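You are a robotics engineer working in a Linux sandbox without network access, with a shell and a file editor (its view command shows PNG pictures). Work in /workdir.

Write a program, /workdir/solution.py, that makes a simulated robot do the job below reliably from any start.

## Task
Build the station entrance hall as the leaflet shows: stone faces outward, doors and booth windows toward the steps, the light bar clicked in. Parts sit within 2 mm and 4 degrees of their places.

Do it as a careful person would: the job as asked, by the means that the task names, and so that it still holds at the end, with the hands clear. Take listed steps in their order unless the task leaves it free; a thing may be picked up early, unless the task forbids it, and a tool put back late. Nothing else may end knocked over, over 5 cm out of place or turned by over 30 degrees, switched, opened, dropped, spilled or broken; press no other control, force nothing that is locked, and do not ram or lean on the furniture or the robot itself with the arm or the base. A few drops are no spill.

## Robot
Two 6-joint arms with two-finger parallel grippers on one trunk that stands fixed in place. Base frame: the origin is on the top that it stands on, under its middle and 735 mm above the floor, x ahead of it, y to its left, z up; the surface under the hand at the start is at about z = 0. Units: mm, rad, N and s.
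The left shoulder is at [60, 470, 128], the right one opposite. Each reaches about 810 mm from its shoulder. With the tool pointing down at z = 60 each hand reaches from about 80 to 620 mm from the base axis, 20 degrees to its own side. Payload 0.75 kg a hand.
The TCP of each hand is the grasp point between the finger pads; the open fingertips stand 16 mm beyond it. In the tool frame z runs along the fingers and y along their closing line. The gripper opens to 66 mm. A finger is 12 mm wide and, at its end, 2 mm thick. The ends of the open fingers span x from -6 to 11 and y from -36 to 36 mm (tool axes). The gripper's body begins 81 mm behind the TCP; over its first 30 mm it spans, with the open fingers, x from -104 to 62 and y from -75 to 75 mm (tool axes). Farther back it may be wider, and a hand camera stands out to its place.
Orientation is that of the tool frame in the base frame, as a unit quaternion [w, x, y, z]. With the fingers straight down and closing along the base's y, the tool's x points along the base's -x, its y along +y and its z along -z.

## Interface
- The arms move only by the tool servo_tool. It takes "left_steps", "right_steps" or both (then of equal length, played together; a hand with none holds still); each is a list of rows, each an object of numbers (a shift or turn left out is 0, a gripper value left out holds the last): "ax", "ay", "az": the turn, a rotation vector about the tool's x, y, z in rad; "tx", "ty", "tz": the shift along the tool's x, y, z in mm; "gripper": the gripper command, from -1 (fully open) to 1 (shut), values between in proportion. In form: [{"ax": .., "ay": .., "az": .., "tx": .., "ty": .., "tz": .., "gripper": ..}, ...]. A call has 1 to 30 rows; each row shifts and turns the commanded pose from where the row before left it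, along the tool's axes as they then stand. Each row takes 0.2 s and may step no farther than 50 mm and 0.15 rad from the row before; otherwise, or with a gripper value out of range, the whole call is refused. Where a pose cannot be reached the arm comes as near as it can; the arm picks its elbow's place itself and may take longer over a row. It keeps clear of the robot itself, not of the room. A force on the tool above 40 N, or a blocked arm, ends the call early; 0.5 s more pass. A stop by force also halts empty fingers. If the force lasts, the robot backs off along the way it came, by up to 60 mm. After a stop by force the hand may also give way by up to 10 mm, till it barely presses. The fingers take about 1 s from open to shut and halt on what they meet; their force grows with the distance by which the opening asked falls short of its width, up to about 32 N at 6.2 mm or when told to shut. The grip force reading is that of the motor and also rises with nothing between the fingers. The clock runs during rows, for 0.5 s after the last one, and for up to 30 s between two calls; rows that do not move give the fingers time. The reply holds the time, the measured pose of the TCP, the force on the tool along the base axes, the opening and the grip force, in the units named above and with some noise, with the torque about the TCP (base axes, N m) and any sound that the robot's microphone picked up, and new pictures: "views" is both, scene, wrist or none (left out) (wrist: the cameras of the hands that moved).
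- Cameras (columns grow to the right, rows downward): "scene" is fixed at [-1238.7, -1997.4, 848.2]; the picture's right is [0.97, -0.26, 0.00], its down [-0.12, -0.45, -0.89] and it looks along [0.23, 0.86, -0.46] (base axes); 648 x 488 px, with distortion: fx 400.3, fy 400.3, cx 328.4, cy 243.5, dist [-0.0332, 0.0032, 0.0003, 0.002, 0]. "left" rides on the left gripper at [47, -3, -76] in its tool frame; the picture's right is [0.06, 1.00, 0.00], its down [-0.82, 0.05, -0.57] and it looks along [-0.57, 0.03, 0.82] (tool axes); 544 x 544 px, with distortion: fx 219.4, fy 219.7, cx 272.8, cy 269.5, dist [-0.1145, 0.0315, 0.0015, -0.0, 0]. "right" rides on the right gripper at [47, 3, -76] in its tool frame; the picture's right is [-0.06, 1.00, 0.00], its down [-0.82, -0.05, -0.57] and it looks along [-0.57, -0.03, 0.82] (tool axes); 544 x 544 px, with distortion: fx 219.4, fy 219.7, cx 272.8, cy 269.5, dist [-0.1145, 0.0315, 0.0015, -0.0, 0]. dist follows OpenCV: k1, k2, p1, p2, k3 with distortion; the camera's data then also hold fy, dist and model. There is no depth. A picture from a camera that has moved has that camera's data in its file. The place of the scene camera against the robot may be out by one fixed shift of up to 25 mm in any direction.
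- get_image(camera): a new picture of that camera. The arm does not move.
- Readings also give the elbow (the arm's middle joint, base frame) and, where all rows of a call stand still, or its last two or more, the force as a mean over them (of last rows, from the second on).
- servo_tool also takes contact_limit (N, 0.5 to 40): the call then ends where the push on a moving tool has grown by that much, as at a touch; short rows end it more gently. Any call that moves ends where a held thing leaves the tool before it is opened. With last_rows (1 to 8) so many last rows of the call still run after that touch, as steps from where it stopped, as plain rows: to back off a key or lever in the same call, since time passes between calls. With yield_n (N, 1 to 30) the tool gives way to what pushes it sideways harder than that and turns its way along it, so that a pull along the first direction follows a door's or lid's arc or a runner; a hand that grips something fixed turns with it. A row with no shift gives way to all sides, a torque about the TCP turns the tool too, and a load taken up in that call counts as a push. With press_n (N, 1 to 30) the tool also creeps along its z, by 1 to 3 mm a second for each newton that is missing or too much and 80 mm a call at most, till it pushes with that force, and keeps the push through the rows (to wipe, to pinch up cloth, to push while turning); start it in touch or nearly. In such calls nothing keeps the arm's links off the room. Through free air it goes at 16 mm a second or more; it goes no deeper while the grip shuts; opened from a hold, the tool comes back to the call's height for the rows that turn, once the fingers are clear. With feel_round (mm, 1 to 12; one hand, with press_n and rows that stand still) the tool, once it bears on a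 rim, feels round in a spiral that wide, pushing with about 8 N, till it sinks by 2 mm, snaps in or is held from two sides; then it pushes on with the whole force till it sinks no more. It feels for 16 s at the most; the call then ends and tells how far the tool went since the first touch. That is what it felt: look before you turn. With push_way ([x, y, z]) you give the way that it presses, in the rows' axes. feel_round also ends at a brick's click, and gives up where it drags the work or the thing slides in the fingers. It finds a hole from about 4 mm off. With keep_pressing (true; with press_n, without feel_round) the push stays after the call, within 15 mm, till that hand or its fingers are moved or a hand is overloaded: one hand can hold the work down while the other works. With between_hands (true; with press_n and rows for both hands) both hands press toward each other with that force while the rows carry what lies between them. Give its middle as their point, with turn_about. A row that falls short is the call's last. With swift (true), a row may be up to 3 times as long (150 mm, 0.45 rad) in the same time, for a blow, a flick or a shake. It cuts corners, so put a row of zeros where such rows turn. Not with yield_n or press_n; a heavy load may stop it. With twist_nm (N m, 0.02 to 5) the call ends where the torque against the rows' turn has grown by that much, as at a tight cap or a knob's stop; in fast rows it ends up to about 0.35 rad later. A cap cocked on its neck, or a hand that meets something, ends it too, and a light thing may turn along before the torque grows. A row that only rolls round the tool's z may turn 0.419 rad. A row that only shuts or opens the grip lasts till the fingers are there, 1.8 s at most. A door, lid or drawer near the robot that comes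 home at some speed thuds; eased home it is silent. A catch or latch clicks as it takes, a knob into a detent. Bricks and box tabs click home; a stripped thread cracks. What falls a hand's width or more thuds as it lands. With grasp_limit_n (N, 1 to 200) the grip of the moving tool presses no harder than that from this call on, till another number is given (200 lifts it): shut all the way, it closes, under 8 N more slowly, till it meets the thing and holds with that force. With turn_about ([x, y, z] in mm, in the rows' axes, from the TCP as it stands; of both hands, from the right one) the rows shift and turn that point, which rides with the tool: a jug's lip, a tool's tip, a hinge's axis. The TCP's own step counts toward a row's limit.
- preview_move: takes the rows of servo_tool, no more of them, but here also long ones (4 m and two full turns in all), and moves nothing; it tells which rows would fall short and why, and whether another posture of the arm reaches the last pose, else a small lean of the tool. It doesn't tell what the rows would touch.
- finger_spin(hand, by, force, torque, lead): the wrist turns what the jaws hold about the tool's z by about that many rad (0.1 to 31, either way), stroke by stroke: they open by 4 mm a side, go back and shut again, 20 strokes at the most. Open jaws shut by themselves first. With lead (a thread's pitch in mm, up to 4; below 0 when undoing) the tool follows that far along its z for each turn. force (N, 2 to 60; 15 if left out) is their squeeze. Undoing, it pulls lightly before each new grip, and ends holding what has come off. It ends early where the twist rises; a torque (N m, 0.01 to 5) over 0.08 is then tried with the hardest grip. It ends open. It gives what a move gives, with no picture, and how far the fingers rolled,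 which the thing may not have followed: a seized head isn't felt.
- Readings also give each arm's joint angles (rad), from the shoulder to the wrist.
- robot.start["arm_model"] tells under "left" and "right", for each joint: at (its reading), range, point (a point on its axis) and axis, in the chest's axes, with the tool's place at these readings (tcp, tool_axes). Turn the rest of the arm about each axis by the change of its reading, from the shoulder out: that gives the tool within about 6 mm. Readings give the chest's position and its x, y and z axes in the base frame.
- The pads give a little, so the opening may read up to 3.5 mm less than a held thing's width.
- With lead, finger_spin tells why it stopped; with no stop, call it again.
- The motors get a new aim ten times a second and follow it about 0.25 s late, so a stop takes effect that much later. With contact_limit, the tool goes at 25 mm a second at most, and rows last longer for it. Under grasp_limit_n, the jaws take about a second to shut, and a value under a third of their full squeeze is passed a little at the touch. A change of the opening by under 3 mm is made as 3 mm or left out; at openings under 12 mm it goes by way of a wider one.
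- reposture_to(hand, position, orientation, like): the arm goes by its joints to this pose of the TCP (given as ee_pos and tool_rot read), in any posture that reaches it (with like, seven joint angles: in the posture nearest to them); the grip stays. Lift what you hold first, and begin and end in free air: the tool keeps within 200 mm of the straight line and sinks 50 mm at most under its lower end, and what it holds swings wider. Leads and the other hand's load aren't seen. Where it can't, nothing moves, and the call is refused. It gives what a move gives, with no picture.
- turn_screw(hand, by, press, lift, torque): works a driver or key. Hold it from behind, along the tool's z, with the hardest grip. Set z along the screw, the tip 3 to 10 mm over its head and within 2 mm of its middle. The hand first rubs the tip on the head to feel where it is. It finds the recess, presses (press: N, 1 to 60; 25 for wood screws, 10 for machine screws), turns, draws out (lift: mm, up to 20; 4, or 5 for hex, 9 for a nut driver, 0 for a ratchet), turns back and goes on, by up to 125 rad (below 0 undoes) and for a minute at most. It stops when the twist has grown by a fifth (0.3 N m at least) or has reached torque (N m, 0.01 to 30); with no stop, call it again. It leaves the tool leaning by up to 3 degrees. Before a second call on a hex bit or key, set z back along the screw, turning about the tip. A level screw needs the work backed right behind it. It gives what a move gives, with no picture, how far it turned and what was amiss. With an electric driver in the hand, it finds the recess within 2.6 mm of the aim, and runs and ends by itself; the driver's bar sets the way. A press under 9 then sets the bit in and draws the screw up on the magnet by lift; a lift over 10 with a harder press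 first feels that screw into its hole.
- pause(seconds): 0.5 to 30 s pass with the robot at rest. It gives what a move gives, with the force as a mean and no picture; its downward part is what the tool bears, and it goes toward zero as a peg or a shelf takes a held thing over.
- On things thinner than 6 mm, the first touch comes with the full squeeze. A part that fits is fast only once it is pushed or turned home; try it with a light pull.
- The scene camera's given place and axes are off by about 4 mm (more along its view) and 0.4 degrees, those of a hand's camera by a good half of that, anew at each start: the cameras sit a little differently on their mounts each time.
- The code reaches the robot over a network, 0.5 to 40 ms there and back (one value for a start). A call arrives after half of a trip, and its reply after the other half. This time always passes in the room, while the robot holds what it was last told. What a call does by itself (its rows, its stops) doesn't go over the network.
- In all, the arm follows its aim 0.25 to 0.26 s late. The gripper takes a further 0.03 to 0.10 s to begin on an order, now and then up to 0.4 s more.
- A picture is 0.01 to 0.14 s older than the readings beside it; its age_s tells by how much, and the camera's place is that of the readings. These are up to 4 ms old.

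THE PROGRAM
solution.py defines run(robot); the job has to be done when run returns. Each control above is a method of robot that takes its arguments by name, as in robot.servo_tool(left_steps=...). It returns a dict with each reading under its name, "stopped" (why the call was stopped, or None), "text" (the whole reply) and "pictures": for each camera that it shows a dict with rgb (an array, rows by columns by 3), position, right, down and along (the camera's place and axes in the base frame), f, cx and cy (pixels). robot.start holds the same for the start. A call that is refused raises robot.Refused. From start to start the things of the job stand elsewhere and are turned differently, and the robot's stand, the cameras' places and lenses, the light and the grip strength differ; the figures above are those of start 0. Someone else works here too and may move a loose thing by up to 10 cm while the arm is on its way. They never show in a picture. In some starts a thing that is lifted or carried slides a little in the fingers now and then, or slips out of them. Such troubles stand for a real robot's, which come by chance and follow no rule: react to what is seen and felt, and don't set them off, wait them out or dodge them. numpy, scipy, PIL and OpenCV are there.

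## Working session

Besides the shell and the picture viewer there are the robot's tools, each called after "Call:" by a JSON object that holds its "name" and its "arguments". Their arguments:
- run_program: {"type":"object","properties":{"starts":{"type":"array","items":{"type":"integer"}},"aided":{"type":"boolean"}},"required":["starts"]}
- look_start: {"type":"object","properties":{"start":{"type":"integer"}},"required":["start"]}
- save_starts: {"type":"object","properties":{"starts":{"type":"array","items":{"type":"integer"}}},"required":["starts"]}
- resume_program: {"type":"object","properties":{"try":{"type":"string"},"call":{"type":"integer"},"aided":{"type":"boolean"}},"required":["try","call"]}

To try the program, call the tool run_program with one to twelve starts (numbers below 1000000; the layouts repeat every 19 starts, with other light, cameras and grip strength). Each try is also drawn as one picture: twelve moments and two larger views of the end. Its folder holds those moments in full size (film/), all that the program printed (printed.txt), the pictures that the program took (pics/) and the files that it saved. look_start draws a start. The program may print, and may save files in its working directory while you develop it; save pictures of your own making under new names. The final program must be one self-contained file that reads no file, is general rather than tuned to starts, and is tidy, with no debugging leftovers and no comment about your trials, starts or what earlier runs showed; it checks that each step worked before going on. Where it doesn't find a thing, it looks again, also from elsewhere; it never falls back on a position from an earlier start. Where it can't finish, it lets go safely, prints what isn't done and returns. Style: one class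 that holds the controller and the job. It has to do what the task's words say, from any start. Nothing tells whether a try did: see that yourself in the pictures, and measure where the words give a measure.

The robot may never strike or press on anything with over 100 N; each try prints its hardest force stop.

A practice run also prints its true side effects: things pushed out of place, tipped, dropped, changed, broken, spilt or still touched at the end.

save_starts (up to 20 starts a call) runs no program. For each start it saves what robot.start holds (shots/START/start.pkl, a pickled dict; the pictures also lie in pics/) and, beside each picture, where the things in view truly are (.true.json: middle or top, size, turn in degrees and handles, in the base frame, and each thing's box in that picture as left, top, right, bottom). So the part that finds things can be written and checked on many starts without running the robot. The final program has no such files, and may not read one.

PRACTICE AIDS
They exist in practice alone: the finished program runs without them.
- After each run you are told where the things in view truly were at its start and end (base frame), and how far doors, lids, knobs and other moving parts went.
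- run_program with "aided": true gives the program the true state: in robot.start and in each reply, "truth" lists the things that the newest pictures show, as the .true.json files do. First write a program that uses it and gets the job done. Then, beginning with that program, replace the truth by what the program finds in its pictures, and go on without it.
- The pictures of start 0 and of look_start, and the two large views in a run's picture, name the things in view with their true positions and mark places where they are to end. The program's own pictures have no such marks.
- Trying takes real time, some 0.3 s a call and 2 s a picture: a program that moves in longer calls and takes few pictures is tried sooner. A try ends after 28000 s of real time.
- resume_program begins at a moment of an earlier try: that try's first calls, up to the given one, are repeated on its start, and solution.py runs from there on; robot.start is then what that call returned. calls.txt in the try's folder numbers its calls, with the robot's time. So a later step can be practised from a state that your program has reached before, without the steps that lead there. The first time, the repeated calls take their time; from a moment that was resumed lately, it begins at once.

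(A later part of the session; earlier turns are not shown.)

```bash
cd /workdir && cat src/e_control.py src/f_plan.py
```

```text
# ---------------------------------------------------------------- controller

# Spreads of an arm's errors: joint zeros, sag per N m, the shoulder's pose, the camera's mount.
ARM_SPREADS = np.r_[[3 * DEG] * 6, [0.3 * DEG] * 6, 3, 3, 4, [0.4 * DEG] * 3, [2.5] * 3, [0.3 * DEG] * 3]
# The first sight of the plate fixes the world's frame, so both shoulders may be off together.
COMMON_ERROR = np.zeros((3, 48))
COMMON_ERROR[0, [12, 36]] = COMMON_ERROR[1, [13, 37]] = 40
COMMON_ERROR[2, [17, 41, 36]] = np.array([1, 1, -2 * SHOULDER['left'][1]]) * 5 * DEG
ERROR_PRIOR = np.diag(np.tile(ARM_SPREADS, 2) ** 2) + COMMON_ERROR.T @ COMMON_ERROR
JOINT_LEVERS = np.array([450, 450, 350, 200, 250, 100])
MARGINS = (18, 8)
EASY = 3.0  # the cost below which a grip counts as easy
MOST_SLIDE = 12.0  # a part that has slid farther in the fingers is set down and taken anew
MODEL_NOISE = np.linalg.inv(tightness(0.25, 0.06))
STIFFNESS = np.array([43, 265, 227, 10, 37, 10]) * 1100.0  # of the joints, in N mm per rad
# How tightly a placed part keeps its pose; how a held one does, if it sits firm and if it has slid.
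SOCKET_SLACK, STOREY_SLACK = tightness((0.35, 0.35, 0.2), (0.6, 0.6, 0.3)), tightness((1.5, 1.5, 0.4), (0.2, 0.2, 0.4))
FIRM, SLID = tightness((1, 0.35, 1), (0.5, 1.5, 0.35)), tightness((4, 0.5, 4), (0.8, 7, 0.5))
PECKS = [0 * X, 0 * X] + [spin(Z * k * 2.4) @ Y * (1 + 0.08 * k) for k in range(14)]
HOMES = {'right': frame((270, -430, 260), downward(0)),
         'left': frame((250, 400, 260), downward(-40 * DEG, 20 * DEG))}
# Where to look for the plate; bearing, slant and distance of the looks at it; spots and bearings of a survey.
PLATE_LOOKS = ((330, -250), (330, -420), (330, -80), (220, -250))
CALIBRATION_LOOKS = {'right': ((0, 10, 330), (60, 20, 290), (120, 0, 270), (170, -15, 270), (60, -20, 280),
                               (-30, 20, 280), (-80, 0, 260)),
                     'left': ((-65, 35, 390), (-45, 45, 370), (-85, 50, 360))}
SURVEYS = {'right': ((250, -480, 0), (440, -470, -30), (130, -280, 60), (120, -80, 60), (270, -30, 30), (430, -40, 60)),
           'left': ((130, 110, -60), (280, 130, -90), (440, 130, -30), (380, 40, -90))}


class Trouble(Exception):
    """A step did not work."""


class Builder:
    """Drives the robot and builds the hall."""

    def __init__(self, robot):
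        self.robot = robot
        self.random = np.random.default_rng(1)
        self.errors, self.doubt, self.fixes = np.zeros(48), ERROR_PRIOR, []
        self.arms = [Record(name=name, slot=slice(24 * i, 24 * i + 24), aim=None, held=None, hold=None)
                     for i, name in enumerate(HANDS)]
        self.right, self.left = self.arms
        self.read(robot.start)
        for arm in self.arms:
            picture = robot.start['pictures'][arm.name]
            u, _, v = np.linalg.svd(np.c_[picture['right'], picture['down'], picture['along']])
            arm.mount = inverse(chain(arm.name, arm.q)[0]) @ frame(picture['position'], u @ v)
            arm.lens = np.r_[picture['f'], picture['fy'], picture['cx'], picture['cy'], picture['dist'][:4]]
        self.scenery, self.keep_out = [body(form, frame()) for form in ROOM], [body(UNSEEN, frame())]
        self.plate, self.things, self.views, self.mirages = None, [], [], {}

    # ---- readings and calibration

    def read(self, reply):
        """Takes in a reply; the joint angles are sharpened by the pose that comes with them."""
        self.reply = reply
        for arm in self.arms:
            q = np.delete(reply[arm.name + '_joint angles'], 2) * JOINT_SIGNS[arm.name]
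            turn = Rotation.from_quat(np.roll(reply[arm.name + '_tool_rot'], -1)).as_matrix()
            T, points, axes = chain(arm.name, q)
            J = jacobian(points, axes, T[:3, 3])
            weighted = J.T @ tightness(0.08, 0.05)
            miss = offset(frame(reply[arm.name + '_ee_pos'], turn), T)
            arm.q = q + np.linalg.solve(weighted @ J + np.eye(6) / 0.0004 ** 2, weighted @ miss)
            arm.aim = arm.q if arm.aim is None else arm.aim
            arm.opening = reply[arm.name + '_grip_width']
            arm.force = np.array(reply[arm.name + '_contact_force'])
            if arm.held is not None:
                arm.held.T = self.tool(arm) @ arm.hold

    def shoulder_error(self, arm):
        return nudge(frame(SHOULDER[arm.name]), self.errors[arm.slot][12:18]) @ frame(-SHOULDER[arm.name])

    def joint_error(self, arm, q):
        return self.errors[arm.slot][:6] + self.errors[arm.slot][6:12] * gravity_torques(arm.name, q)

    def tool(self, arm, q=None):
        """Where the tool truly is at these joint readings."""
        q = arm.q if q is None else q
        return self.shoulder_error(arm) @ chain(arm.name, q + self.joint_error(arm, q))[0]

    def eye(self, arm):
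        """The camera's pose in the tool's frame."""
        return nudge(arm.mount, self.errors[arm.slot][18:])

    def readings_for(self, arm, T):
        """The joint readings at which the tool is truly at T, or None out of range."""
        q = joints_of(arm.name, inverse(self.shoulder_error(arm)) @ T)
        if q is None:
            return None
        q = q - self.joint_error(arm, q - self.joint_error(arm, q))
        q[5] = (q[5] + np.pi) % (2 * np.pi) - np.pi
        return q if ((q > JOINT_LOW) & (q < JOINT_HIGH)).all() else None

    def camera(self, arm, q):
        """The camera's pose at these readings and how it depends on the arm's errors."""
        B = self.shoulder_error(arm)
        T, points, axes = chain(arm.name, q + self.joint_error(arm, q))
        T = B @ T
        C = T @ self.eye(arm)
        J = jacobian(carry(B, points), axes @ B[:3, :3].T, C[:3, 3])
        rates = np.zeros((6, len(self.errors)))
        rates[:, arm.slot] = np.hstack([J, J * gravity_torques(arm.name, q), lever(SHOULDER[arm.name], C),
                                        np.kron(np.eye(2), T[:3, :3])])
        return C, rates

    def learn(self, view):
        """Refits the arms' errors, given one more view whose true pose has been found."""
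        seen = np.linalg.inv(view.spread) - view.info
        place = nudge(view.T, np.linalg.solve(seen + 1e-4 * np.eye(6), view.info @ offset(view.T, view.prior)))
        self.fixes.append((view.arm, view.q, place, np.linalg.solve(np.eye(6) + seen @ MODEL_NOISE, seen)))
        early = sum(arm is view.arm for arm, *_ in self.fixes) < 6
        for _ in range(3 if early else 1):
            H = np.linalg.inv(ERROR_PRIOR)
            pull = -H @ self.errors
            for arm, q, T, info in self.fixes:
                C, J = self.camera(arm, q)
                miss = offset(T, C)
                weighted = J.T @ info / (1 if early else 1 + miss @ info @ miss / 60)
                H, pull = H + weighted @ J, pull + weighted @ miss
            self.doubt = np.linalg.inv(H)
            self.errors = self.errors + self.doubt @ pull
        for fixture in self.scenery[:len(ROOM)]:
            fixture.T = self.shoulder_error(self.right)

    def blank(self, arm, q):
        """The view that an arm's camera has at these readings, still without a picture."""
        C, J = self.camera(arm, q)
        screens = [b for each in self.arms for b in self.limbs(each, q if each is arm else each.q, each.opening)]
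        return Record(arm=arm, q=q, lens=arm.lens, T=C, prior=C, screens=screens,
                      info=np.linalg.inv(J @ self.doubt @ J.T + 4 * MODEL_NOISE))

    def snap(self, arm):
        view = self.blank(arm, arm.q)
        view.image = self.robot.get_image(camera=arm.name)['pictures'][arm.name]['rgb']
        return view

    # ---- motion

    def rows(self, arm, poses, stretch=1):
        """The steps of the tool that lead its command through these poses."""
        rows, T = [], chain(arm.name, arm.aim)[0]
        for pose in poses:
            way = offset(pose, T)
            n = int(max(np.linalg.norm(way[:3]) / 48, np.linalg.norm(way[3:]) / 0.145) / stretch) + 1
            for _ in range(n):
                row = np.r_[way[:3] @ T[:3, :3], way[3:] @ T[:3, :3]] / n
                rows.append(dict(zip(('tx', 'ty', 'tz', 'ax', 'ay', 'az'), row.tolist())))
                T = nudge(T, way / n)
        return rows

    def send(self, arm, aims, rest=0, **options):
        """Plays joint aims as rows; returns why the robot stopped early, if it did."""
        rows = self.rows(arm, [chain(arm.name, aim)[0] for aim in aims])
        rows += [{'tz': 0.0}] * rest
        for i in range(0, len(rows), 30):
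            self.read(self.robot.servo_tool(**{arm.name + '_steps': rows[i:i + 30]}, **options))
            if 'out of reach' in self.reply['text']:
                arm.aim = arm.q + FRICTION_MIDDLE
                raise Trouble('the arm fell short')
            if self.reply['stopped']:
                break
        arm.aim = aims[-1] if len(aims) else arm.aim
        return self.reply['stopped']

    def follow(self, arm, path, rest=0, touching=False, **options):
        """Leads the joints along a path of readings, each ahead by the lag that friction causes."""
        aims, at, aim, lead = [], arm.q, arm.aim, arm.aim - arm.q
        for q in path:
            moves = np.abs(q - at) > 0.05 * DEG
            lead = np.where(moves, FRICTION_MIDDLE + np.sign(q - at) * FRICTION_BAND, lead)
            aim, at = np.where(moves, q + lead, aim), np.where(moves, q, at)
            aims.append(aim)
        stopped = self.send(arm, aims, rest, **options)
        if stopped:
            arm.aim = arm.q + FRICTION_MIDDLE
        elif not touching:
            lag = arm.aim - arm.q
            lag = np.where(moves, lag + 0.6 * (lead - lag), lag)
            arm.aim = arm.q + np.clip(lag, FRICTION_MIDDLE - 1.3 * FRICTION_BAND,
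                                      FRICTION_MIDDLE + 1.3 * FRICTION_BAND)
        return stopped

    def straight(self, arm, start, goal, step=30):
        """The readings along a straight way of the tool, or None where they leave the range."""
        way = offset(goal, start)
        n = int(max(np.linalg.norm(way[:3]) / step, np.linalg.norm(way[3:]) / (step * 0.004))) + 1
        path = [self.readings_for(arm, nudge(start, way * (i + 1) / n)) for i in range(n)]
        return None if any(q is None for q in path) else path

    def glide(self, arm, goal, step=30, **options):
        path = self.straight(arm, self.tool(arm), goal, step)
        if path is None:
            raise Trouble('a pose is out of reach')
        return self.follow(arm, path, **options)

    def swing(self, arm, goal, **options):
        q = self.readings_for(arm, goal)
        if q is None:
            raise Trouble('a pose is out of reach')
        n = int(max(np.abs(q - arm.q).max() / 0.13, np.linalg.norm(offset(goal, self.tool(arm))[:3]) / 35)) + 1
        return self.follow(arm, list(np.linspace(arm.q, q, n + 1)[1:]), **options)

    def grip(self, arm, opening, **options):
        order = float(np.clip(1 - opening / 33, -1, 1))
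        self.read(self.robot.servo_tool(**{arm.name + '_steps': [{'gripper': order}]}, **options))


    # ---- planning

    def limbs(self, arm, q, opening):
        """The hand and the forearm as bodies, at these readings."""
        B = self.shoulder_error(arm)
        T, points, axes = chain(arm.name, q + self.joint_error(arm, q))
        forearm = frame(points[3], np.c_[np.cross(axes[4], axes[3]), axes[4], axes[3]])
        return hand_bodies(B @ T, opening) + [body(LOWER_ARM, B @ forearm)]

    def obstacles(self, arm, but=None, things=None):
        other = self.other(arm)
        return (self.scenery + self.keep_out + self.limbs(other, other.q, other.opening)
                + [thing for thing in things or self.things if thing is not but and thing is not arm.held])

    def room(self, arm, path, opening=None):
        """The clearance of the arm, and of what it holds, at each of these readings."""
        clouds = []
        for q in path:
            bodies = self.limbs(arm, q, arm.opening if opening is None else opening)
            clouds.append(cloud(bodies + ([body(arm.held.shape, bodies[0].T @ arm.hold)] if arm.held else [])))
        return clearance(np.array(clouds), self.obstacles(arm))

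    def leg(self, arm, a, b, margin):
        """Readings from one stop to the next, closer together where it is tight; None if it is too tight.

        From an end to a stop above it the tool rises before it bends aside, and only has to keep its clearance.
        """
        if a.end is b.end:
            rise = a.rise + b.rise
            path = [self.readings_for(arm, shifted(a.end, rise * (t ** 2.5, t ** 2.5, t)))
                    for t in np.linspace(0, 1, int(np.abs(rise).sum() / 9) + 2)]
            if any(q is None for q in path):
                return None
            path = np.array(path[::-1] if a.rise.any() else path)
        else:
            path = np.linspace(a.q, b.q, int(np.abs(b.q - a.q) @ JOINT_LEVERS / 22) + 2)
        moves = np.abs(np.diff(path, axis=0))
        way = np.r_[0, np.cumsum(moves @ JOINT_LEVERS)] * (a.end is not b.end)
        need = np.minimum(margin, np.minimum(a.room + 0.15 * way, b.room + 0.15 * (way[-1] - way)) - 1.5)
        if len(path) > 3 and (self.room(arm, path[3::6]) < need[3::6]).any():
            return None
        room = self.room(arm, path)
        if (room < need).any():
            return None
        times = np.maximum(moves @ JOINT_LEVERS / np.clip(3 * room[1:], 20, 75), moves.max(1) / 0.14)
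        times = np.r_[0, np.cumsum(times + 1e-6)]
        ticks = np.linspace(0, times[-1], int(times[-1]) + 2)[1:]
        return list(np.array([np.interp(ticks, times, joint) for joint in path.T]).T) + [b.q]

    def routes(self, arm, start, goal):
        """Clear ways between two sets of readings, by way of stops above them; roomy and short ones first."""
        ends, legs = [], {}
        for q in (start, goal):
            T = self.tool(arm, q)
            backs = (0, 70, 150) if nearness(T[:3, 3], SHOULDER[arm.name]) > 270 else (0, -40, -100)
            rises = [Z * up + inward(arm.name, T) * back for up, back in product((25, 70, 120, 190), backs)]
            stops = [Record(q=q, rise=0 * Z, end=T)]
            stops += [Record(q=via, rise=rise, end=T) for rise in rises for via in [self.readings_for(arm, shifted(T, rise))]
                      if via is not None and np.abs(via - q).max() < 1.5]
            for stop, room in zip(stops, self.room(arm, [stop.q for stop in stops])):
                stop.room = room
            ends.append([stop for stop in stops if stop.q is q or stop.room > 8])
        ways = [[ends[0][0], a, b, ends[1][0]] for a, b in product(*ends)]
        ways.sort(key=lambda way: (np.abs(np.diff([stop.q for stop in way], axis=0)) @ JOINT_LEVERS).sum())
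        for margin, way in product(MARGINS, ways):
            pairs = {(id(a), id(b), margin): (a, b, margin) for a, b in zip(way, way[1:]) if a is not b}
            for key in sorted(pairs, key=lambda key: key not in legs):
                if key not in legs:
                    legs[key] = self.leg(arm, *pairs[key])
                if legs[key] is None:
                    break
            else:
                yield [q for key in pairs for q in legs[key]]

    def allowed(self, arm, path):
        """Whether the robot finds that this path from here keeps clear of its own body."""
        picks = np.unique((np.linspace(0, 1, 28) ** 1.3 * (len(path) - 1)).round().astype(int))
        poses = [chain(arm.name, path[i] + FRICTION_MIDDLE)[0] for i in picks]
        rows = self.rows(arm, [shifted(T, inward(arm.name, T) * min(1.5 * i, 6)) for i, T in enumerate(poses)], 20)
        try:
            return 'every row is in reach' in self.robot.preview_move(**{arm.name + '_steps': rows})['text']
        except self.robot.Refused:
            return True

    def travel(self, arm, goal, then=()):
        """Takes the arm to these readings by a clear way; False if there is none."""
        for path in islice(self.routes(arm, arm.q, goal), 3):
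            if self.allowed(arm, path + list(then)):
                if self.follow(arm, path):
                    raise Trouble('the arm was stopped on its way: ' + self.reply['stopped'])
                return True
        return False

    def viewpoints(self, arm, target, distances, bearing=None, slants=(0, 20, 40)):
        """Readings from which the hand's camera sees the target, with the camera's place."""
        toward = np.arctan2(*(target - SHOULDER[arm.name])[1::-1])
        for distance, slant, turn in product(distances, slants, (0, -40, 40, -80, 80, -130, 130)):
            R = downward((toward if bearing is None else bearing) + turn * DEG, slant * DEG)
            sight = np.array([0, -0.55, 1]) / np.hypot(0.55, 1)
            T = frame(target - R @ carry(self.eye(arm), sight * distance), R)
            q = self.readings_for(arm, T)
            if q is not None:
                yield q, carry(T, self.eye(arm)[:3, 3])
```

```bash
cd /workdir && cat src/g_find.py src/h_survey.py
```

```text
    # ---- finding things

    def floor(self, points):
        """The height of the table, the mat or the plate under these points."""
        if self.plate is None:
            return np.full(points.shape[:-1], MAT_TOP)
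        heights, local = np.zeros(points.shape[:-1]), carry(inverse(self.plate.T), points)[..., :2]
        for s, top in ((MAT_BOARD, MAT_TOP), (PLATE, PLATE_TOP)):
            heights[((local > s.low[:2]) & (local < s.high[:2])).all(-1)] = top
        return heights

    def grounded(self, form, poses):
        """These poses, raised or lowered till the shape touches the floor."""
        probes = form.probes[::len(form.probes) // 150 + 1]
        points = np.vstack([probes, form.corners]) @ poses[:, :3, :3].transpose(0, 2, 1) + poses[:, None, :3, 3]
        poses[:, 2, 3] -= (points[..., 2] - self.floor(points)).min(1)
        return poses

    def search(self, views, form, spots, rest, wrong):
        """The pose on the floor near these spots, and away from the wrong places, that best explains the views.

        The shape is tried lying as in the rotation rest and leaning from there; without rest, upright.
        """
        rng, size, n = self.random, form.high - form.low, 1200
        poses = spun(np.tile(frame() if rest is None else frame(R=rest), (n, 1, 1)), rng.uniform(0, 7, (n, 1)) * Z, form)
        inner = form.middle + 0.8 * (rng.choice(form.skin.points, n) - form.middle)
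        poses[:, :3, 3] = rng.choice(spots, n) - (poses[:, :3, :3] @ inner[..., None])[..., 0]

        def vary(parents, scale):
            m = len(parents)
            turns = rng.normal(size=(m, 3)) * scale * 12 / (size.max() * 0.4 + 25)
            turns[:, :2] *= 0.6 * (rng.random((m, 1)) < 0.4) * (rest is not None)
            turns[:, 2] += (rng.random(m) < 0.15) * rng.integers(1, 4, m) * np.pi / 2
            young = spun(parents, turns, form)
            young[:, :2, 3] += rng.normal(size=(m, 2)) * rng.random((m, 1)) * scale * (6 + size.max() / 10)
            return self.grounded(form, young)

        def rate(poses, thin):
            middles = poses[:, :3, :3] @ form.middle + poses[:, :3, 3]
            return evidence(views, form, poses, thin)[0] - 1e6 * (nearness(middles, wrong) < 20)

        return evolve(self.grounded(form, poses), rate, vary)

    def likely_spots(self, views, form, near, wrong):
        """Places on the floor, drawn by how well their colours speak for the shape."""
        spots = np.mgrid[-20:560:5.0, -700:400:5.0, 0:1].reshape(3, -1).T
        spots = spots[(nearness(spots, wrong) > 25) & (near is None or nearness(spots, near) < 20 + max(form.high))]
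        if not len(spots):
            return spots
        spots[:, 2] = self.floor(spots)
        hope = np.max([promise(views, form, spots + Z * h) for h in {7, max(0.6 * form.high[2], 7)}], 0) ** 3
        return self.random.choice(spots, 500, p=hope / hope.sum()) if hope.any() else spots[:0]

    def find_plate(self, view):
        """Looks for the base plate in a view, and sets up the work board around it."""
        wrong = []
        digest(view, self.scenery + [body(MAT_EVERYWHERE, frame())])
        for _ in range(4):
            spots = self.likely_spots([view], PLATE, None, wrong)
            if not len(spots):
                break
            T = self.search([view], PLATE, spots, None, wrong)
            self.plate = body(PLATE, T, place=T)
            self.scenery += [body(form, T) for form in BOARD] + [self.plate]
            if self.align(view) and np.linalg.norm(carry(view.prior @ inverse(view.T), T[:3, 3]) - T[:3, 3]) < 50:
                self.learn(view)
                return True
            view.T = view.prior
            self.plate, self.scenery = None, self.scenery[:len(ROOM)]
            wrong += list(carry(T, np.mgrid[-75:76:25, -50:51:25, 0:1].reshape(3, -1).T))
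        return False

    def align(self, view):
        """Finds where a view was truly taken from, by what is known to be in it; False if it can't."""
        spread = np.linalg.inv(view.info)
        doubt = np.sqrt(np.trace(spread[3:, 3:]) + np.trace(spread[:3, :3]) / 300 ** 2)
        known = [self.plate] + [thing for thing in self.things if thing.done or view.arm is self.left]
        if doubt > 1.2 * DEG:
            def vary(parents, scale):
                slips = self.random.multivariate_normal(np.zeros(6), spread, len(parents))
                return np.array([view.T @ inverse(nudge(view.T, x * scale * 0.4)) for x in slips]) @ parents

            blind = Record(**vars(view))
            digest(blind, self.scenery[:len(ROOM) + 1])
            blind.reach[blind.stuff != HIDDEN] = np.inf
            seeming = evolve(vary(np.tile(self.plate.T, (2500, 1, 1)), 2.5),
                             lambda poses, thin: evidence([blind], PLATE, poses, thin)[0], vary)
            view.T = self.plate.T @ inverse(seeming) @ view.T
            fit([view], [self.plate], self.scenery + self.things)
            fit([view], known, self.scenery + self.things)
        fit([view], known, self.scenery + self.things)
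        return view.share > (0.7 if doubt > 1.2 * DEG else 0.6) and view.count > 25

    def register(self, view):
        """Learns from a view where it shows enough of what is known."""
        if self.align(view):
            self.learn(view)
        else:
            view.T = view.prior

    def refine(self, views, thing, info):
        """Fits a loose thing's pose to views that are taken as true."""
        thing.prior, thing.info = thing.T, info
        fit([Record(**dict(vars(view), info=None)) for view in views], [thing], self.scenery + self.things)
        thing.info = None
        if thing.T[2, 2] > np.cos(3 * DEG):
            level = frame(thing.T[:3, 3], spin(Z * heading(thing.T)))
            thing.T = shifted(level, (thing.T[:3, :3] - level[:3, :3]) @ thing.shape.middle)

    def appraise(self, views, form, T):
        """A part fitted to digested views from this pose, with a merit from 0 to about 1."""
        thing, level = body(form, T, done=False, racked=False), T[2, 2] > 0.9999
        self.refine(views, thing, tightness((4, 4, 1), (0.05, 0.05, 6) if level else 6))
        front, doors = marks(views, thing)
        if front < -0.25 * level:
            thing.T = thing.T @ HALF_TURN
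        (gain,), (area,) = evidence(views, form, thing.T[None])
        plausible = gain > max((0.5 if form is BAR else 0.9) * area, 300) and (doors > 0) == (form is DOOR_WALL)
        afloat = max(abs(thing.T[2, 3] - self.grounded(form, thing.T[None].copy())[0, 2, 3]) - 3, 0)
        thing.merit = plausible * (thing.share + 0.05 * (gain / (area + 1) - 2) + 0.07 * level - 0.03 * afloat)
        return thing

    def locate(self, views, form, guess=None, wrong=(), strict=False):
        """One more part of this shape in the digested views, near the guessed pose if there is one; or None."""
        wrong, near = list(wrong), None if guess is None else carry(guess, form.middle)
        racks = [self.plate.T @ upright(x, y, MAT_TOP - PLATE_TOP) for w, _, x, y in RACKS
                 if abs(2 * form.high[0] - w) < 1 and form.high[2] > 90]
        tries = []
        for T in sorted(racks, key=lambda T: -evidence(views, form, T[None])[0][0])[:2] if guess is None else [guess]:
            tries.append(self.appraise(views, form, T))
            if tries[-1].merit > (0.45 if guess is None else 0.65) and max(form.high) > 50:
                tries[-1].racked = guess is None
                return tries[-1]
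        rests = [spin(v * np.pi / 2) for v in (0 * X, X, 2 * X, Y, -X, -Y)[:{1: 6, 2: 4}.get(form.turns, 3)]]
        for _ in range(3 if near is None and not strict else 1):
            spots = self.likely_spots(views, form, near, wrong)
            for rest in ([None] + rests) * bool(len(spots)):
                tries.append(self.appraise(views, form, self.search(views, form, spots, rest, wrong)))
                if tries[-1].merit > 0.8 and near is None:
                    break
            best = max(tries, key=lambda thing: thing.merit, default=None)
            if best is None or best.merit > (0.72 if strict else 0.46):
                return best
            wrong += [carry(thing.T, form.middle) for thing in tries]
        return None

    # ---- looking

    def other(self, arm):
        return self.left if arm is self.right else self.right

    def park(self, arm):
        home = self.readings_for(arm, HOMES[arm.name])
        if np.abs(home - arm.q).max() > 0.1 and not self.travel(arm, home):
            raise Trouble(f'the {arm.name} arm has no clear way back')

    def look(self, arm, target, distances, bearing=None, slants=(0, 20, 40), apart=(), blockers=()):
        """A view of the target from a free place that is apart from others, or None."""
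        self.park(self.other(arm))
        for q, place in self.viewpoints(arm, target, distances, bearing, slants):
            sightline = (target - place) / np.linalg.norm(target - place)
            hidden = cast(blockers, place, sightline[None])[0][0] < sightline @ (target - place)
            if not hidden and nearness(place, apart) > 90 and self.room(arm, [q])[0] > 12 and self.travel(arm, q):
                view = self.snap(arm)
                if self.plate is not None:
                    self.register(view)
                return view
        return None

    def calibrate(self, arm, need):
        """Looks at the plate from several sides, till the arm's errors are known."""
        looks = CALIBRATION_LOOKS[arm.name]
        for tries, (bearing, slant, distance) in enumerate(looks * 2):
            if tries >= len(looks) and sum(fix[0] is arm for fix in self.fixes) >= need:
                break
            distance += 35 * (tries >= len(looks))
            view = self.look(arm, self.plate.T[:3, 3], distance + np.array([0, 40, 90]), bearing * DEG, (slant, slant + 15))
            self.views += [view] * (view is not None)
        if sum(fix[0] is arm for fix in self.fixes) < need:
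            raise Trouble(f'the {arm.name} camera cannot be set against the plate')

    def set_up(self):
        """Finds the plate, calibrates both arms on it, and finds the parts."""
        for x, y in PLATE_LOOKS:
            view = self.look(self.right, np.array([x, y, 0]), (380, 340), 0) if self.plate is None else None
            if view is not None:
                self.find_plate(view)
        if self.plate is None:
            raise Trouble('the base plate is not in sight')
        self.calibrate(self.right, 6)
        self.survey(self.right, 0)
        self.calibrate(self.left, 3)
        for thing in [thing for thing in self.things if thing.merit < 0.6]:
            self.inspect(thing)
        if self.missing():
            self.survey(self.left, 0)
        self.keep_out = []

    def missing(self):
        """The shapes of the parts that are not accounted for, the largest first."""
        forms = [s.form for s in STEPS]
        for thing in self.things:
            del forms[[form is thing.shape for form in forms].index(True)]
        return sorted(forms, key=lambda form: -form.skin.areas.sum())

    def survey(self, arm, turn):
        """Looks over an arm's side of the table, and takes in the missing parts that show."""
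        for x, y, bearing in SURVEYS[arm.name]:
            view = self.look(arm, np.array([x, y, 0]), (280, 320, 370), (bearing + turn) * DEG)
            self.views += [view] * (view is not None)
        self.take_in(self.views)

    def take_in(self, views):
        for view in views:
            digest(view, self.scenery + self.things)
        for strict in (True, False):
            for form in self.missing():
                thing = self.locate(views, form, None, self.mirages.get(form.name, []), strict)
                if thing is not None:
                    self.things.append(thing)
                    for view in views:
                        paint(view, [thing])

    def forget(self, thing):
        self.things = [other for other in self.things if other is not thing]

    def inspect(self, thing):
        """Looks at a loose part from close by; returns it as it is found now, or None."""
        form, views = thing.shape, []
        middle = carry(thing.T, form.middle)
        distances = np.array([130, 170, 220]) + 0.6 * max(form.high)
        arms = sorted(self.arms, key=lambda arm: nearness(middle, SHOULDER[arm.name]) - 120 * (arm is self.right))
        for arm, slants in ((arms[0], (10, 30, -15)), (arms[0], (-15, 10, 30, 50)), (arms[1], (30, 10, 50))):
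            if len(views) < 2:
                face = thing.T[:3, 1] * np.sign(thing.T[:3, 1] @ (middle - SHOULDER[arm.name]))
                bearing = np.arctan2(face[1], face[0]) if form is BOOTH and not views else None
                view = self.look(arm, middle, distances, bearing, slants, [v.T[:3, 3] for v in views],
                                 [other for other in self.things if other is not thing])
                views += [view] * (view is not None)
        self.forget(thing)
        for view in views:
            digest(view, self.scenery + self.things)
        found = self.locate(views, form, thing.T) if views else None
        if found is None and views:
            found = self.locate(views, form)
        if found is None:
            self.mirages[form.name] = [middle] + self.mirages.get(form.name, [])[:1]
        else:
            if 'wall' in form.name and found.T[:3, 1] @ thing.T[:3, 1] < -0.9:
                found.T = found.T @ HALF_TURN
            self.things.append(found)
        return found

    def loose(self, form):
        """A loose part of this shape, just seen from close by; the table is searched for it if need be."""
        searches = [(arm, turn) for turn in (0, 50, -50) for arm in self.arms]
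        while True:
            for _ in range(3):
                things = [thing for thing in self.things if thing.shape is form and not thing.done]
                if things:
                    thing = min(things, key=lambda t: nearness(t.T[:3, 3], SHOULDER['right']))
                    thing = thing if thing.racked else self.inspect(thing)
                    if thing is not None:
                        thing.racked = False
                        return thing
            if not searches:
                raise Trouble(f'the {form.name} is not in sight')
            arm, turn = searches.pop(0)
            self.views = self.views[-8:] * (len(searches) < 5)
            self.survey(arm, turn)
```

```bash
cd /workdir && cat src/i_handle.py
```

```text
    # ---- choosing a grip

    def way_in(self, arm, T, grip):
        """The readings from above down to a grip on a part at T, or None."""
        G = T @ inverse(grip.hold)
        if not points_down(G):
            return None
        up = Z - G[2, 1] * G[:3, 1]
        path = [self.readings_for(arm, shifted(G, up * height)) for height in (0, 13, 26, HOVER)]
        return None if any(q is None for q in path) else path[::-1]

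    def access(self, arm, thing, T, grip, later=None):
        """What it costs to have the hand at a grip on the thing at T; infinite where it can't be.

        With later, the parts are taken to stand as they do in that list.
        """
        path = self.way_in(arm, T, grip)
        if path is None:
            return np.inf
        limbs = [self.limbs(arm, q, grip.opening) for q in path]
        fingers, rest = (np.array([cloud(bodies[k]) for bodies in limbs]) for k in (slice(1, 3), slice(0, 4, 3)))
        obstacles = self.obstacles(arm, thing, later)
        low = [b for b in obstacles if carry(b.T, b.shape.box)[:, 2].max() < PLATE_TOP + 3 and not hasattr(b, 'done')]
        if clearance(fingers[-1:], low)[0] < 0.8:
            return np.inf
        beside = clearance(fingers, [b for b in obstacles if all(b is not floor for floor in low)]).min()
        above = clearance(rest, obstacles).min() if beside > 2 else 0
        stretch, roll = max(0.7 - path[0][2], 0), abs(T[2, :3] @ grip.hold[1, :3])
        return 6 / beside + 20 / above + 4 * stretch + 3 * roll if above > 5 else np.inf

    def spare_places(self, thing, rest, later=None):
        """Poses with the rotation rest, turned about z, in which a thing would stand free on the floor."""
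        form = thing.shape
        spots = np.mgrid[130:461:22.0, -560:101:22.0, 0:1].reshape(3, -1).T
        spots[:, 2] = self.floor(spots)
        obstacles = [b for b in self.scenery + self.things + (later or [])
                     if b is not thing and b.shape is not ROOM[0] and b.shape is not MAT_BOARD]
        poses = np.array([shifted(frame(spot, R), -R @ form.middle)
                          for R in (spin(Z * yaw) @ rest for yaw in np.arange(0, 360, 30) * DEG) for spot in spots])
        poses = self.grounded(form, poses)
        outlines = (form.middle + (form.probes[::len(form.probes) // 60 + 1] - form.middle))
        clouds = outlines @ poses[:, :3, :3].transpose(0, 2, 1) + poses[:, None, :3, 3]
        floors = np.concatenate([self.floor(clouds + 8 * v) for v in (X, -X, Y, -Y)], 1)
        room = clearance(clouds, obstacles, 45.0) * (np.ptp(floors, axis=1) == 0)
        order = np.argsort(nearness(poses[:, :3, 3], (220, -230, 0)) / 8 - room + self.random.uniform(0, 12, len(room)))
        return poses[order[room[order] > 14]]

    def handy(self, thing, T, later=None):
        """Whether one of the hands has an easy grip on the thing at T."""
        return any(grip.cost + self.access(arm, thing, T, grip, later) < EASY
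                   for arm in self.arms for grip in grips_of(thing.shape) if grip.cost < EASY - 1)

    def plans(self, thing, goals, later=None):
        """Ways to bring a thing to one of the goals, or else nearer: arm, grip, pose, and whether it is a goal.

        With later, its turn is still to come, and it is only brought to where it can be had among these parts.
        """
        grips, ends, starts = grips_of(thing.shape), {}, {}

        def end(grip):
            if id(grip) not in ends:
                ends[id(grip)] = min(((self.access(self.right, thing, T, grip, later), T) for T in goals), key=lambda e: e[0])
            return ends[id(grip)]

        def start(arm, grip):
            if (arm.name, id(grip)) not in starts:
                starts[arm.name, id(grip)] = self.access(arm, thing, thing.T, grip)
            return starts[arm.name, id(grip)]

        def ranked(costed, lot):
            found = ((cost + grip.cost, grip) for cost, grip in costed if cost < np.inf)
            while batch := sorted(islice(found, lot), key=lambda pair: pair[0]):
                yield from (grip for _, grip in batch)

        fine = [grip for grip in grips if grip.cost < 4]
        for grip in ranked(((start(self.right, g) + end(g)[0], g) for g in fine
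                            if not later and start(self.right, g) < np.inf), 16):
            yield self.right, grip, end(grip)[1], True
            starts['right', id(grip)] = np.inf
        for choosy, rest in product((True, False), RESTS):
            facing = [grip for grip in grips if points_down(frame(R=rest) @ inverse(grip.hold))]
            nexts = ([g for g in facing if g.cost < 4 and points_down(inverse(g.hold))] if rest[2, 2] < 0.5
                     else list(islice(ranked(((end(g)[0], g) for g in fine), 24), 8)))
            places = self.spare_places(thing, rest, later)
            for arm in self.arms:
                self.park(self.other(arm))
                placeless = 0
                for grip in ranked(((start(arm, g), g) for g in facing), 10):
                    for T in islice((T for T in places if self.way_in(arm, T, grip)), 120):
                        if self.access(arm, thing, T, grip) < EASY and (
                                not choosy or any(self.access(self.right, thing, T, g, later) < 2 for g in nexts)):
                            yield arm, grip, T, False
                            starts[arm.name, id(grip)] = np.inf
                            break
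                    else:
                        placeless += 1
                        if placeless == 10:
                            break

    # ---- handling

    def bring(self, arm, T, step=10, **options):
        """Takes the held part straight to T."""
        stopped = self.glide(arm, T @ inverse(arm.hold), step, **options)
        if arm.opening < 0.55 * arm.width:
            raise Trouble(f'the {arm.held.shape.name} has left the fingers')
        return stopped

    def grasp(self, arm, thing, grip):
        """Shuts the fingers on a thing; False if the hand finds no way to it."""
        path = self.way_in(arm, thing.T, grip)
        self.park(self.other(arm))
        if abs(arm.opening - grip.opening) > 0.5:
            self.grip(arm, grip.opening)
        if not self.travel(arm, path[0], path[1:]):
            return False
        for height in (13, 0):
            view, level, was, share = self.snap(arm), thing.T[2, 2] > 0.9999, thing.T, thing.share
            self.refine([view], thing, tightness((2, 2, 0.7), (0.05, 0.05, 2) if level else 2.5) * (1 if height else 4))
            if thing.share < (share - 0.1 if np.linalg.norm(offset(thing.T, was)[:3]) > 4.5 else 0.3):
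                raise Trouble(f'the {thing.shape.name} is no longer where it was')
            G = thing.T @ inverse(grip.hold)
            self.glide(arm, shifted(G, (Z - G[2, 1] * G[:3, 1]) * height), 10, rest=1)
        if np.linalg.norm(offset(self.tool(arm), G)[:3]) > 1.3:
            self.glide(arm, G, rest=1, touching=True)
        hold = inverse(self.tool(arm)) @ thing.T
        self.grip(arm, 0)
        if not -6 < arm.opening - grip.width < 2.5 or arm.opening < 2:
            raise Trouble(f'the fingers did not get hold of the {thing.shape.name}')
        arm.held, arm.hold, arm.width, arm.grip = thing, squared(hold, grip), arm.opening, grip
        arm.seen = inverse(self.eye(arm)) @ arm.hold
        return True

    def lift(self, arm):
        """Raises the part just grasped, and sees whether it has come along."""
        firm = arm.hold, arm.seen
        self.bring(arm, shifted(self.tool(arm) @ arm.hold, Z * 25))
        if not self.gauge_held(arm, [arm]) or self.slide(arm) < 5:
            arm.hold, arm.seen = firm
        if self.slide(arm) > MOST_SLIDE:
            raise Trouble(f'the {arm.held.shape.name} has slid in the fingers')

    def slide(self, arm):
        """How far the held part is from where the pads should have it."""
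        return np.linalg.norm(carry(arm.hold @ inverse(arm.grip.hold), PAD_MIDDLE) - PAD_MIDDLE)

    def sights(self, views, learn=True):
        """These views, set against the plate and the placed parts, whose poses are measured anew."""
        placed = [thing for thing in self.things if thing.done]
        for thing in placed:
            thing.prior, thing.info = thing.place, SOCKET_SLACK if thing.base is self.plate else STOREY_SLACK
        fit(views, [self.plate] + placed, self.scenery + self.things)
        for thing in placed:
            thing.info = None
        for view in views:
            if learn and view.count > 50 and view.share > 0.55:
                self.learn(view)
            view.prior, view.info = view.T, np.linalg.inv(view.spread + 0.2 * MODEL_NOISE)
        return views

    def gauge(self, thing, views, close, wide):
        """Measures a thing: close to where it should be, or else within the wide spread; returns the views."""
        form, others = thing.shape, self.scenery + [other for other in self.things if other is not thing]

        def attempt(T, info):
            trial = body(form, T, info, views=[Record(**vars(view)) for view in views])
            trial.lines = fit(trial.views, [trial], others)
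            return trial

        def vary(parents, scale):
            return jittered(parents, np.linalg.inv(wide) * (0.4 * scale) ** 2, self.random)

        for view in views:
            digest(view, others)
        tries, T = [attempt(thing.T, close), attempt(thing.T, wide)], thing.T
        for _ in range(4):
            last, T = T, evolve(vary(np.tile(T, (800, 1, 1)), 3.5),
                                lambda poses, thin: evidence(views, form, poses, thin)[0], vary, 8)
            tries.append(attempt(T, close))
            if np.linalg.norm(offset(T, last)[:3]) < 8 or tries[0].share > 0.7:
                break
        gains, areas = evidence(views, form, np.array([trial.T for trial in tries]))
        self.trials = tries, gains / (areas.mean() + 1)
        merits = [trial.share + 0.06 * (trial is tries[0]) for trial in tries] + 0.12 * gains / (areas.mean() + 1)
        best = tries[merits.argmax()]
        thing.T, thing.share = best.T, best.share
        return best.views

    def play(self, arm, info):
        """The covariance of the held part's pose, from the tightness of its pinch in the tool's axes."""
        T = self.tool(arm)
        pads = lever(carry(T, PAD_MIDDLE), arm.held.T) @ np.kron(np.eye(2), T[:3, :3])
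        return pads @ np.linalg.inv(info) @ pads.T

    def gauge_held(self, arm, arms, touching=False):
        """Measures how a part lies between the pads, where it can slide and pivot; False if it doesn't show."""
        thing, views = arm.held, self.sights([self.snap(each) for each in arms], not touching)
        thing.T = views[0].T @ inverse(self.eye(arm)) @ squared(self.eye(arm) @ arm.seen, arm.grip)
        camera = lever(views[0].T[:3, 3], thing.T)
        camera = camera @ np.linalg.inv(views[0].info) @ camera.T
        views = self.gauge(thing, views, *(np.linalg.inv(self.play(arm, info) + camera) for info in (FIRM, SLID)))
        if thing.share > 0.3:
            arm.hold, arm.seen = inverse(self.tool(arm)) @ thing.T, inverse(views[0].T) @ thing.T
        thing.T = self.tool(arm) @ arm.hold
        return thing.share > 0.3

    def watch(self, T):
        """Brings the left camera to where it tells most about the part in the right hand, once that is at T."""
        thing, spots = self.right.held, []
        others = self.scenery + [other for other in self.things if other is not thing]

        def insight(arm, q):
            line = outline(self.blank(arm, q), body(thing.shape, T), others)
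            J = leverage(line, line.thing)
            return J.T * line.span @ J

        known = np.linalg.inv(self.play(self.right, SLID)) + insight(self.right, self.right.q)
        weights = np.r_[1, 1, 0.3, 0, 0, thing.shape.high[0] ** 2]
        for q, _ in self.viewpoints(self.left, carry(T, thing.shape.middle * (1, 1, 0.5)),
                                    (230, 280, 340, 420), None, (35, 50, 65)):
            if self.room(self.left, [q])[0] > 28:
                spots.append((np.diag(np.linalg.inv(known + insight(self.left, q))) @ weights, q))
        for _, q in sorted(spots, key=lambda spot: spot[0])[:6]:
            if self.travel(self.left, q):
                return self.arms
        return [self.right]

    def carry_to(self, arm, T):
        q = self.readings_for(arm, T @ inverse(arm.hold))
        if q is None or not self.travel(arm, q):
            raise Trouble(f'there is no clear way for the {arm.held.shape.name}')

    def release(self, arm):
        """Eases the arm, opens the fingers and draws them off upward."""
        self.send(arm, [arm.q + FRICTION_MIDDLE])
        self.grip(arm, arm.grip.opening)
        arm.held = None
        self.glide(arm, shifted(self.tool(arm), Z * 30), 8)

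    def set_down(self, arm, T):
        self.carry_to(arm, shifted(T, Z * 20))
        self.gauge_held(arm, [arm])
        self.bring(arm, shifted(T, Z * 5), rest=1)
        self.bring(arm, shifted(T, -Z * 2), 3, rest=1, touching=True)
        arm.held.T = self.grounded(arm.held.shape, arm.held.T[None])[0]
        self.release(arm)

    def peck(self, arm, goal, depth, lead):
        """Feels lightly for the seat with the held part; True once its foot is well past the rim.

        The aim leads the goal sideways by lead, which is adjusted to the miss.
        """
        for push in (1.5, 3.2, 4.6):
            self.bring(arm, shifted(goal, Z * (depth - push) + lead), rest=1, touching=True)
            miss = offset(arm.held.T, goal)[:3]
            if miss[2] < depth - 2.3:
                return True
            if arm.force[2] > 5.5 or (np.abs(miss[:2]).max() > 1.3 and miss[2] > depth - 0.7):
                break
        lead[:2] = np.clip(lead - 0.25 * miss, -1.5, 1.5)[:2]
        self.bring(arm, shifted(goal, Z * (depth + 3) + lead))
        return False

    def press(self, arm, forces):
        """Bears straight down with these forces in turn, till a snap is heard, and eases off; True after a snap."""
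        start, (T, points, axes) = self.tool(arm), chain(arm.name, arm.q)
        J = jacobian(points, axes, T[:3, 3])
        give = -J[2] / STIFFNESS
        aim, heard = arm.q + FRICTION_MIDDLE + FRICTION_BAND * np.clip(give / 0.0003, -1, 1), []
        for force in forces:
            stopped = self.send(arm, [aim + give * force], rest=2)
            heard.append('snap' in self.reply['text'] or 'click' in self.reply['text'])
            if stopped or any(heard[:-1]):
                break
            aim = aim - 0.6 * np.linalg.solve(J, offset(self.tool(arm), start) * (1, 1, 0, 1, 1, 1))
        self.send(arm, [arm.q + FRICTION_MIDDLE + 0.5 * give], rest=1)
        return any(heard)

    def seat(self, step, base, place):
        """Sets the part in the right hand into its place on the base, and lets it go."""
        arm, thing = self.right, self.right.held
        thing.base, thing.place, clicked = base, place, step.form is not BAR

        def goal(height=0):
            return shifted(base.T @ inverse(base.place) @ place, Z * height)

        def home(aside, above):
            miss = misfit(step.form, thing.T, goal())
            return clicked and thing.share > 0.3 and miss[0] < aside and miss[1] < above and miss[2] < 4

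        def check():
            if not self.gauge_held(arm, arms) or self.slide(arm) > MOST_SLIDE:
                raise Trouble(f'the {step.form.name} does not sit well in the fingers')

        entries = [shifted(goal(step.depth + 22), base.T[:3, 1] * aside) for aside in (0, -9, 9)]
        shafts = [np.vstack([carry(T, thing.shape.probes) + Z * up for up in (-16, 30, 75)]) for T in entries]
        entry = entries[clearance(np.array(shafts), self.obstacles(arm), 5.0).argmax()]
        self.carry_to(arm, entry)
        arms = self.watch(goal(step.depth + 4))
        check()
        self.bring(arm, shifted(entry, -Z * 16))
        lead = 0.6 * inward(arm.name, goal())
        for aside in PECKS:
            self.bring(arm, goal(step.depth + 4), rest=1)
            check()
            if any(self.peck(arm, shifted(goal(), aside), step.depth, lead) for _ in range(2)):
                self.bring(arm, goal(), 3, touching=True)
                clicked |= self.press(arm, [4] if clicked else range(4, 34, 4))
                self.gauge_held(arm, arms, True)
                if home(3, 3):
                    break
                self.bring(arm, shifted(thing.T, Z * max(step.depth + 3 - offset(thing.T, goal())[2], 3)))
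        else:
            raise Trouble(f'the {step.form.name} does not go into its place')
        if base is not self.plate and step.form is not DOME or step.form is FRAME:
            self.centre(arm, arms)
        self.release(arm)
        thing.T = goal()
        views = self.gauge(thing, self.sights([self.snap(each) for each in arms]), tightness(0.7, 0.7), tightness(3, 4))
        if step.form is BOOTH and marks(views, thing)[0] < -0.5:
            thing.T = thing.T @ HALF_TURN
        if not home(2.5, 2.2):
            raise Trouble(f'the {step.form.name} has not stayed in its place')
        thing.done = step

    def centre(self, arm, arms):
        """The upper storeys sway on the walls and columns: leads them back over the plate by the held part."""
        thing = arm.held
        for _ in range(4):
            if misfit(thing.shape, thing.T, thing.place)[0] < 0.8:
                break
            self.bring(arm, shifted(thing.place, Z * offset(thing.T, thing.place)[2]), rest=1)
            self.gauge_held(arm, arms, True)
```

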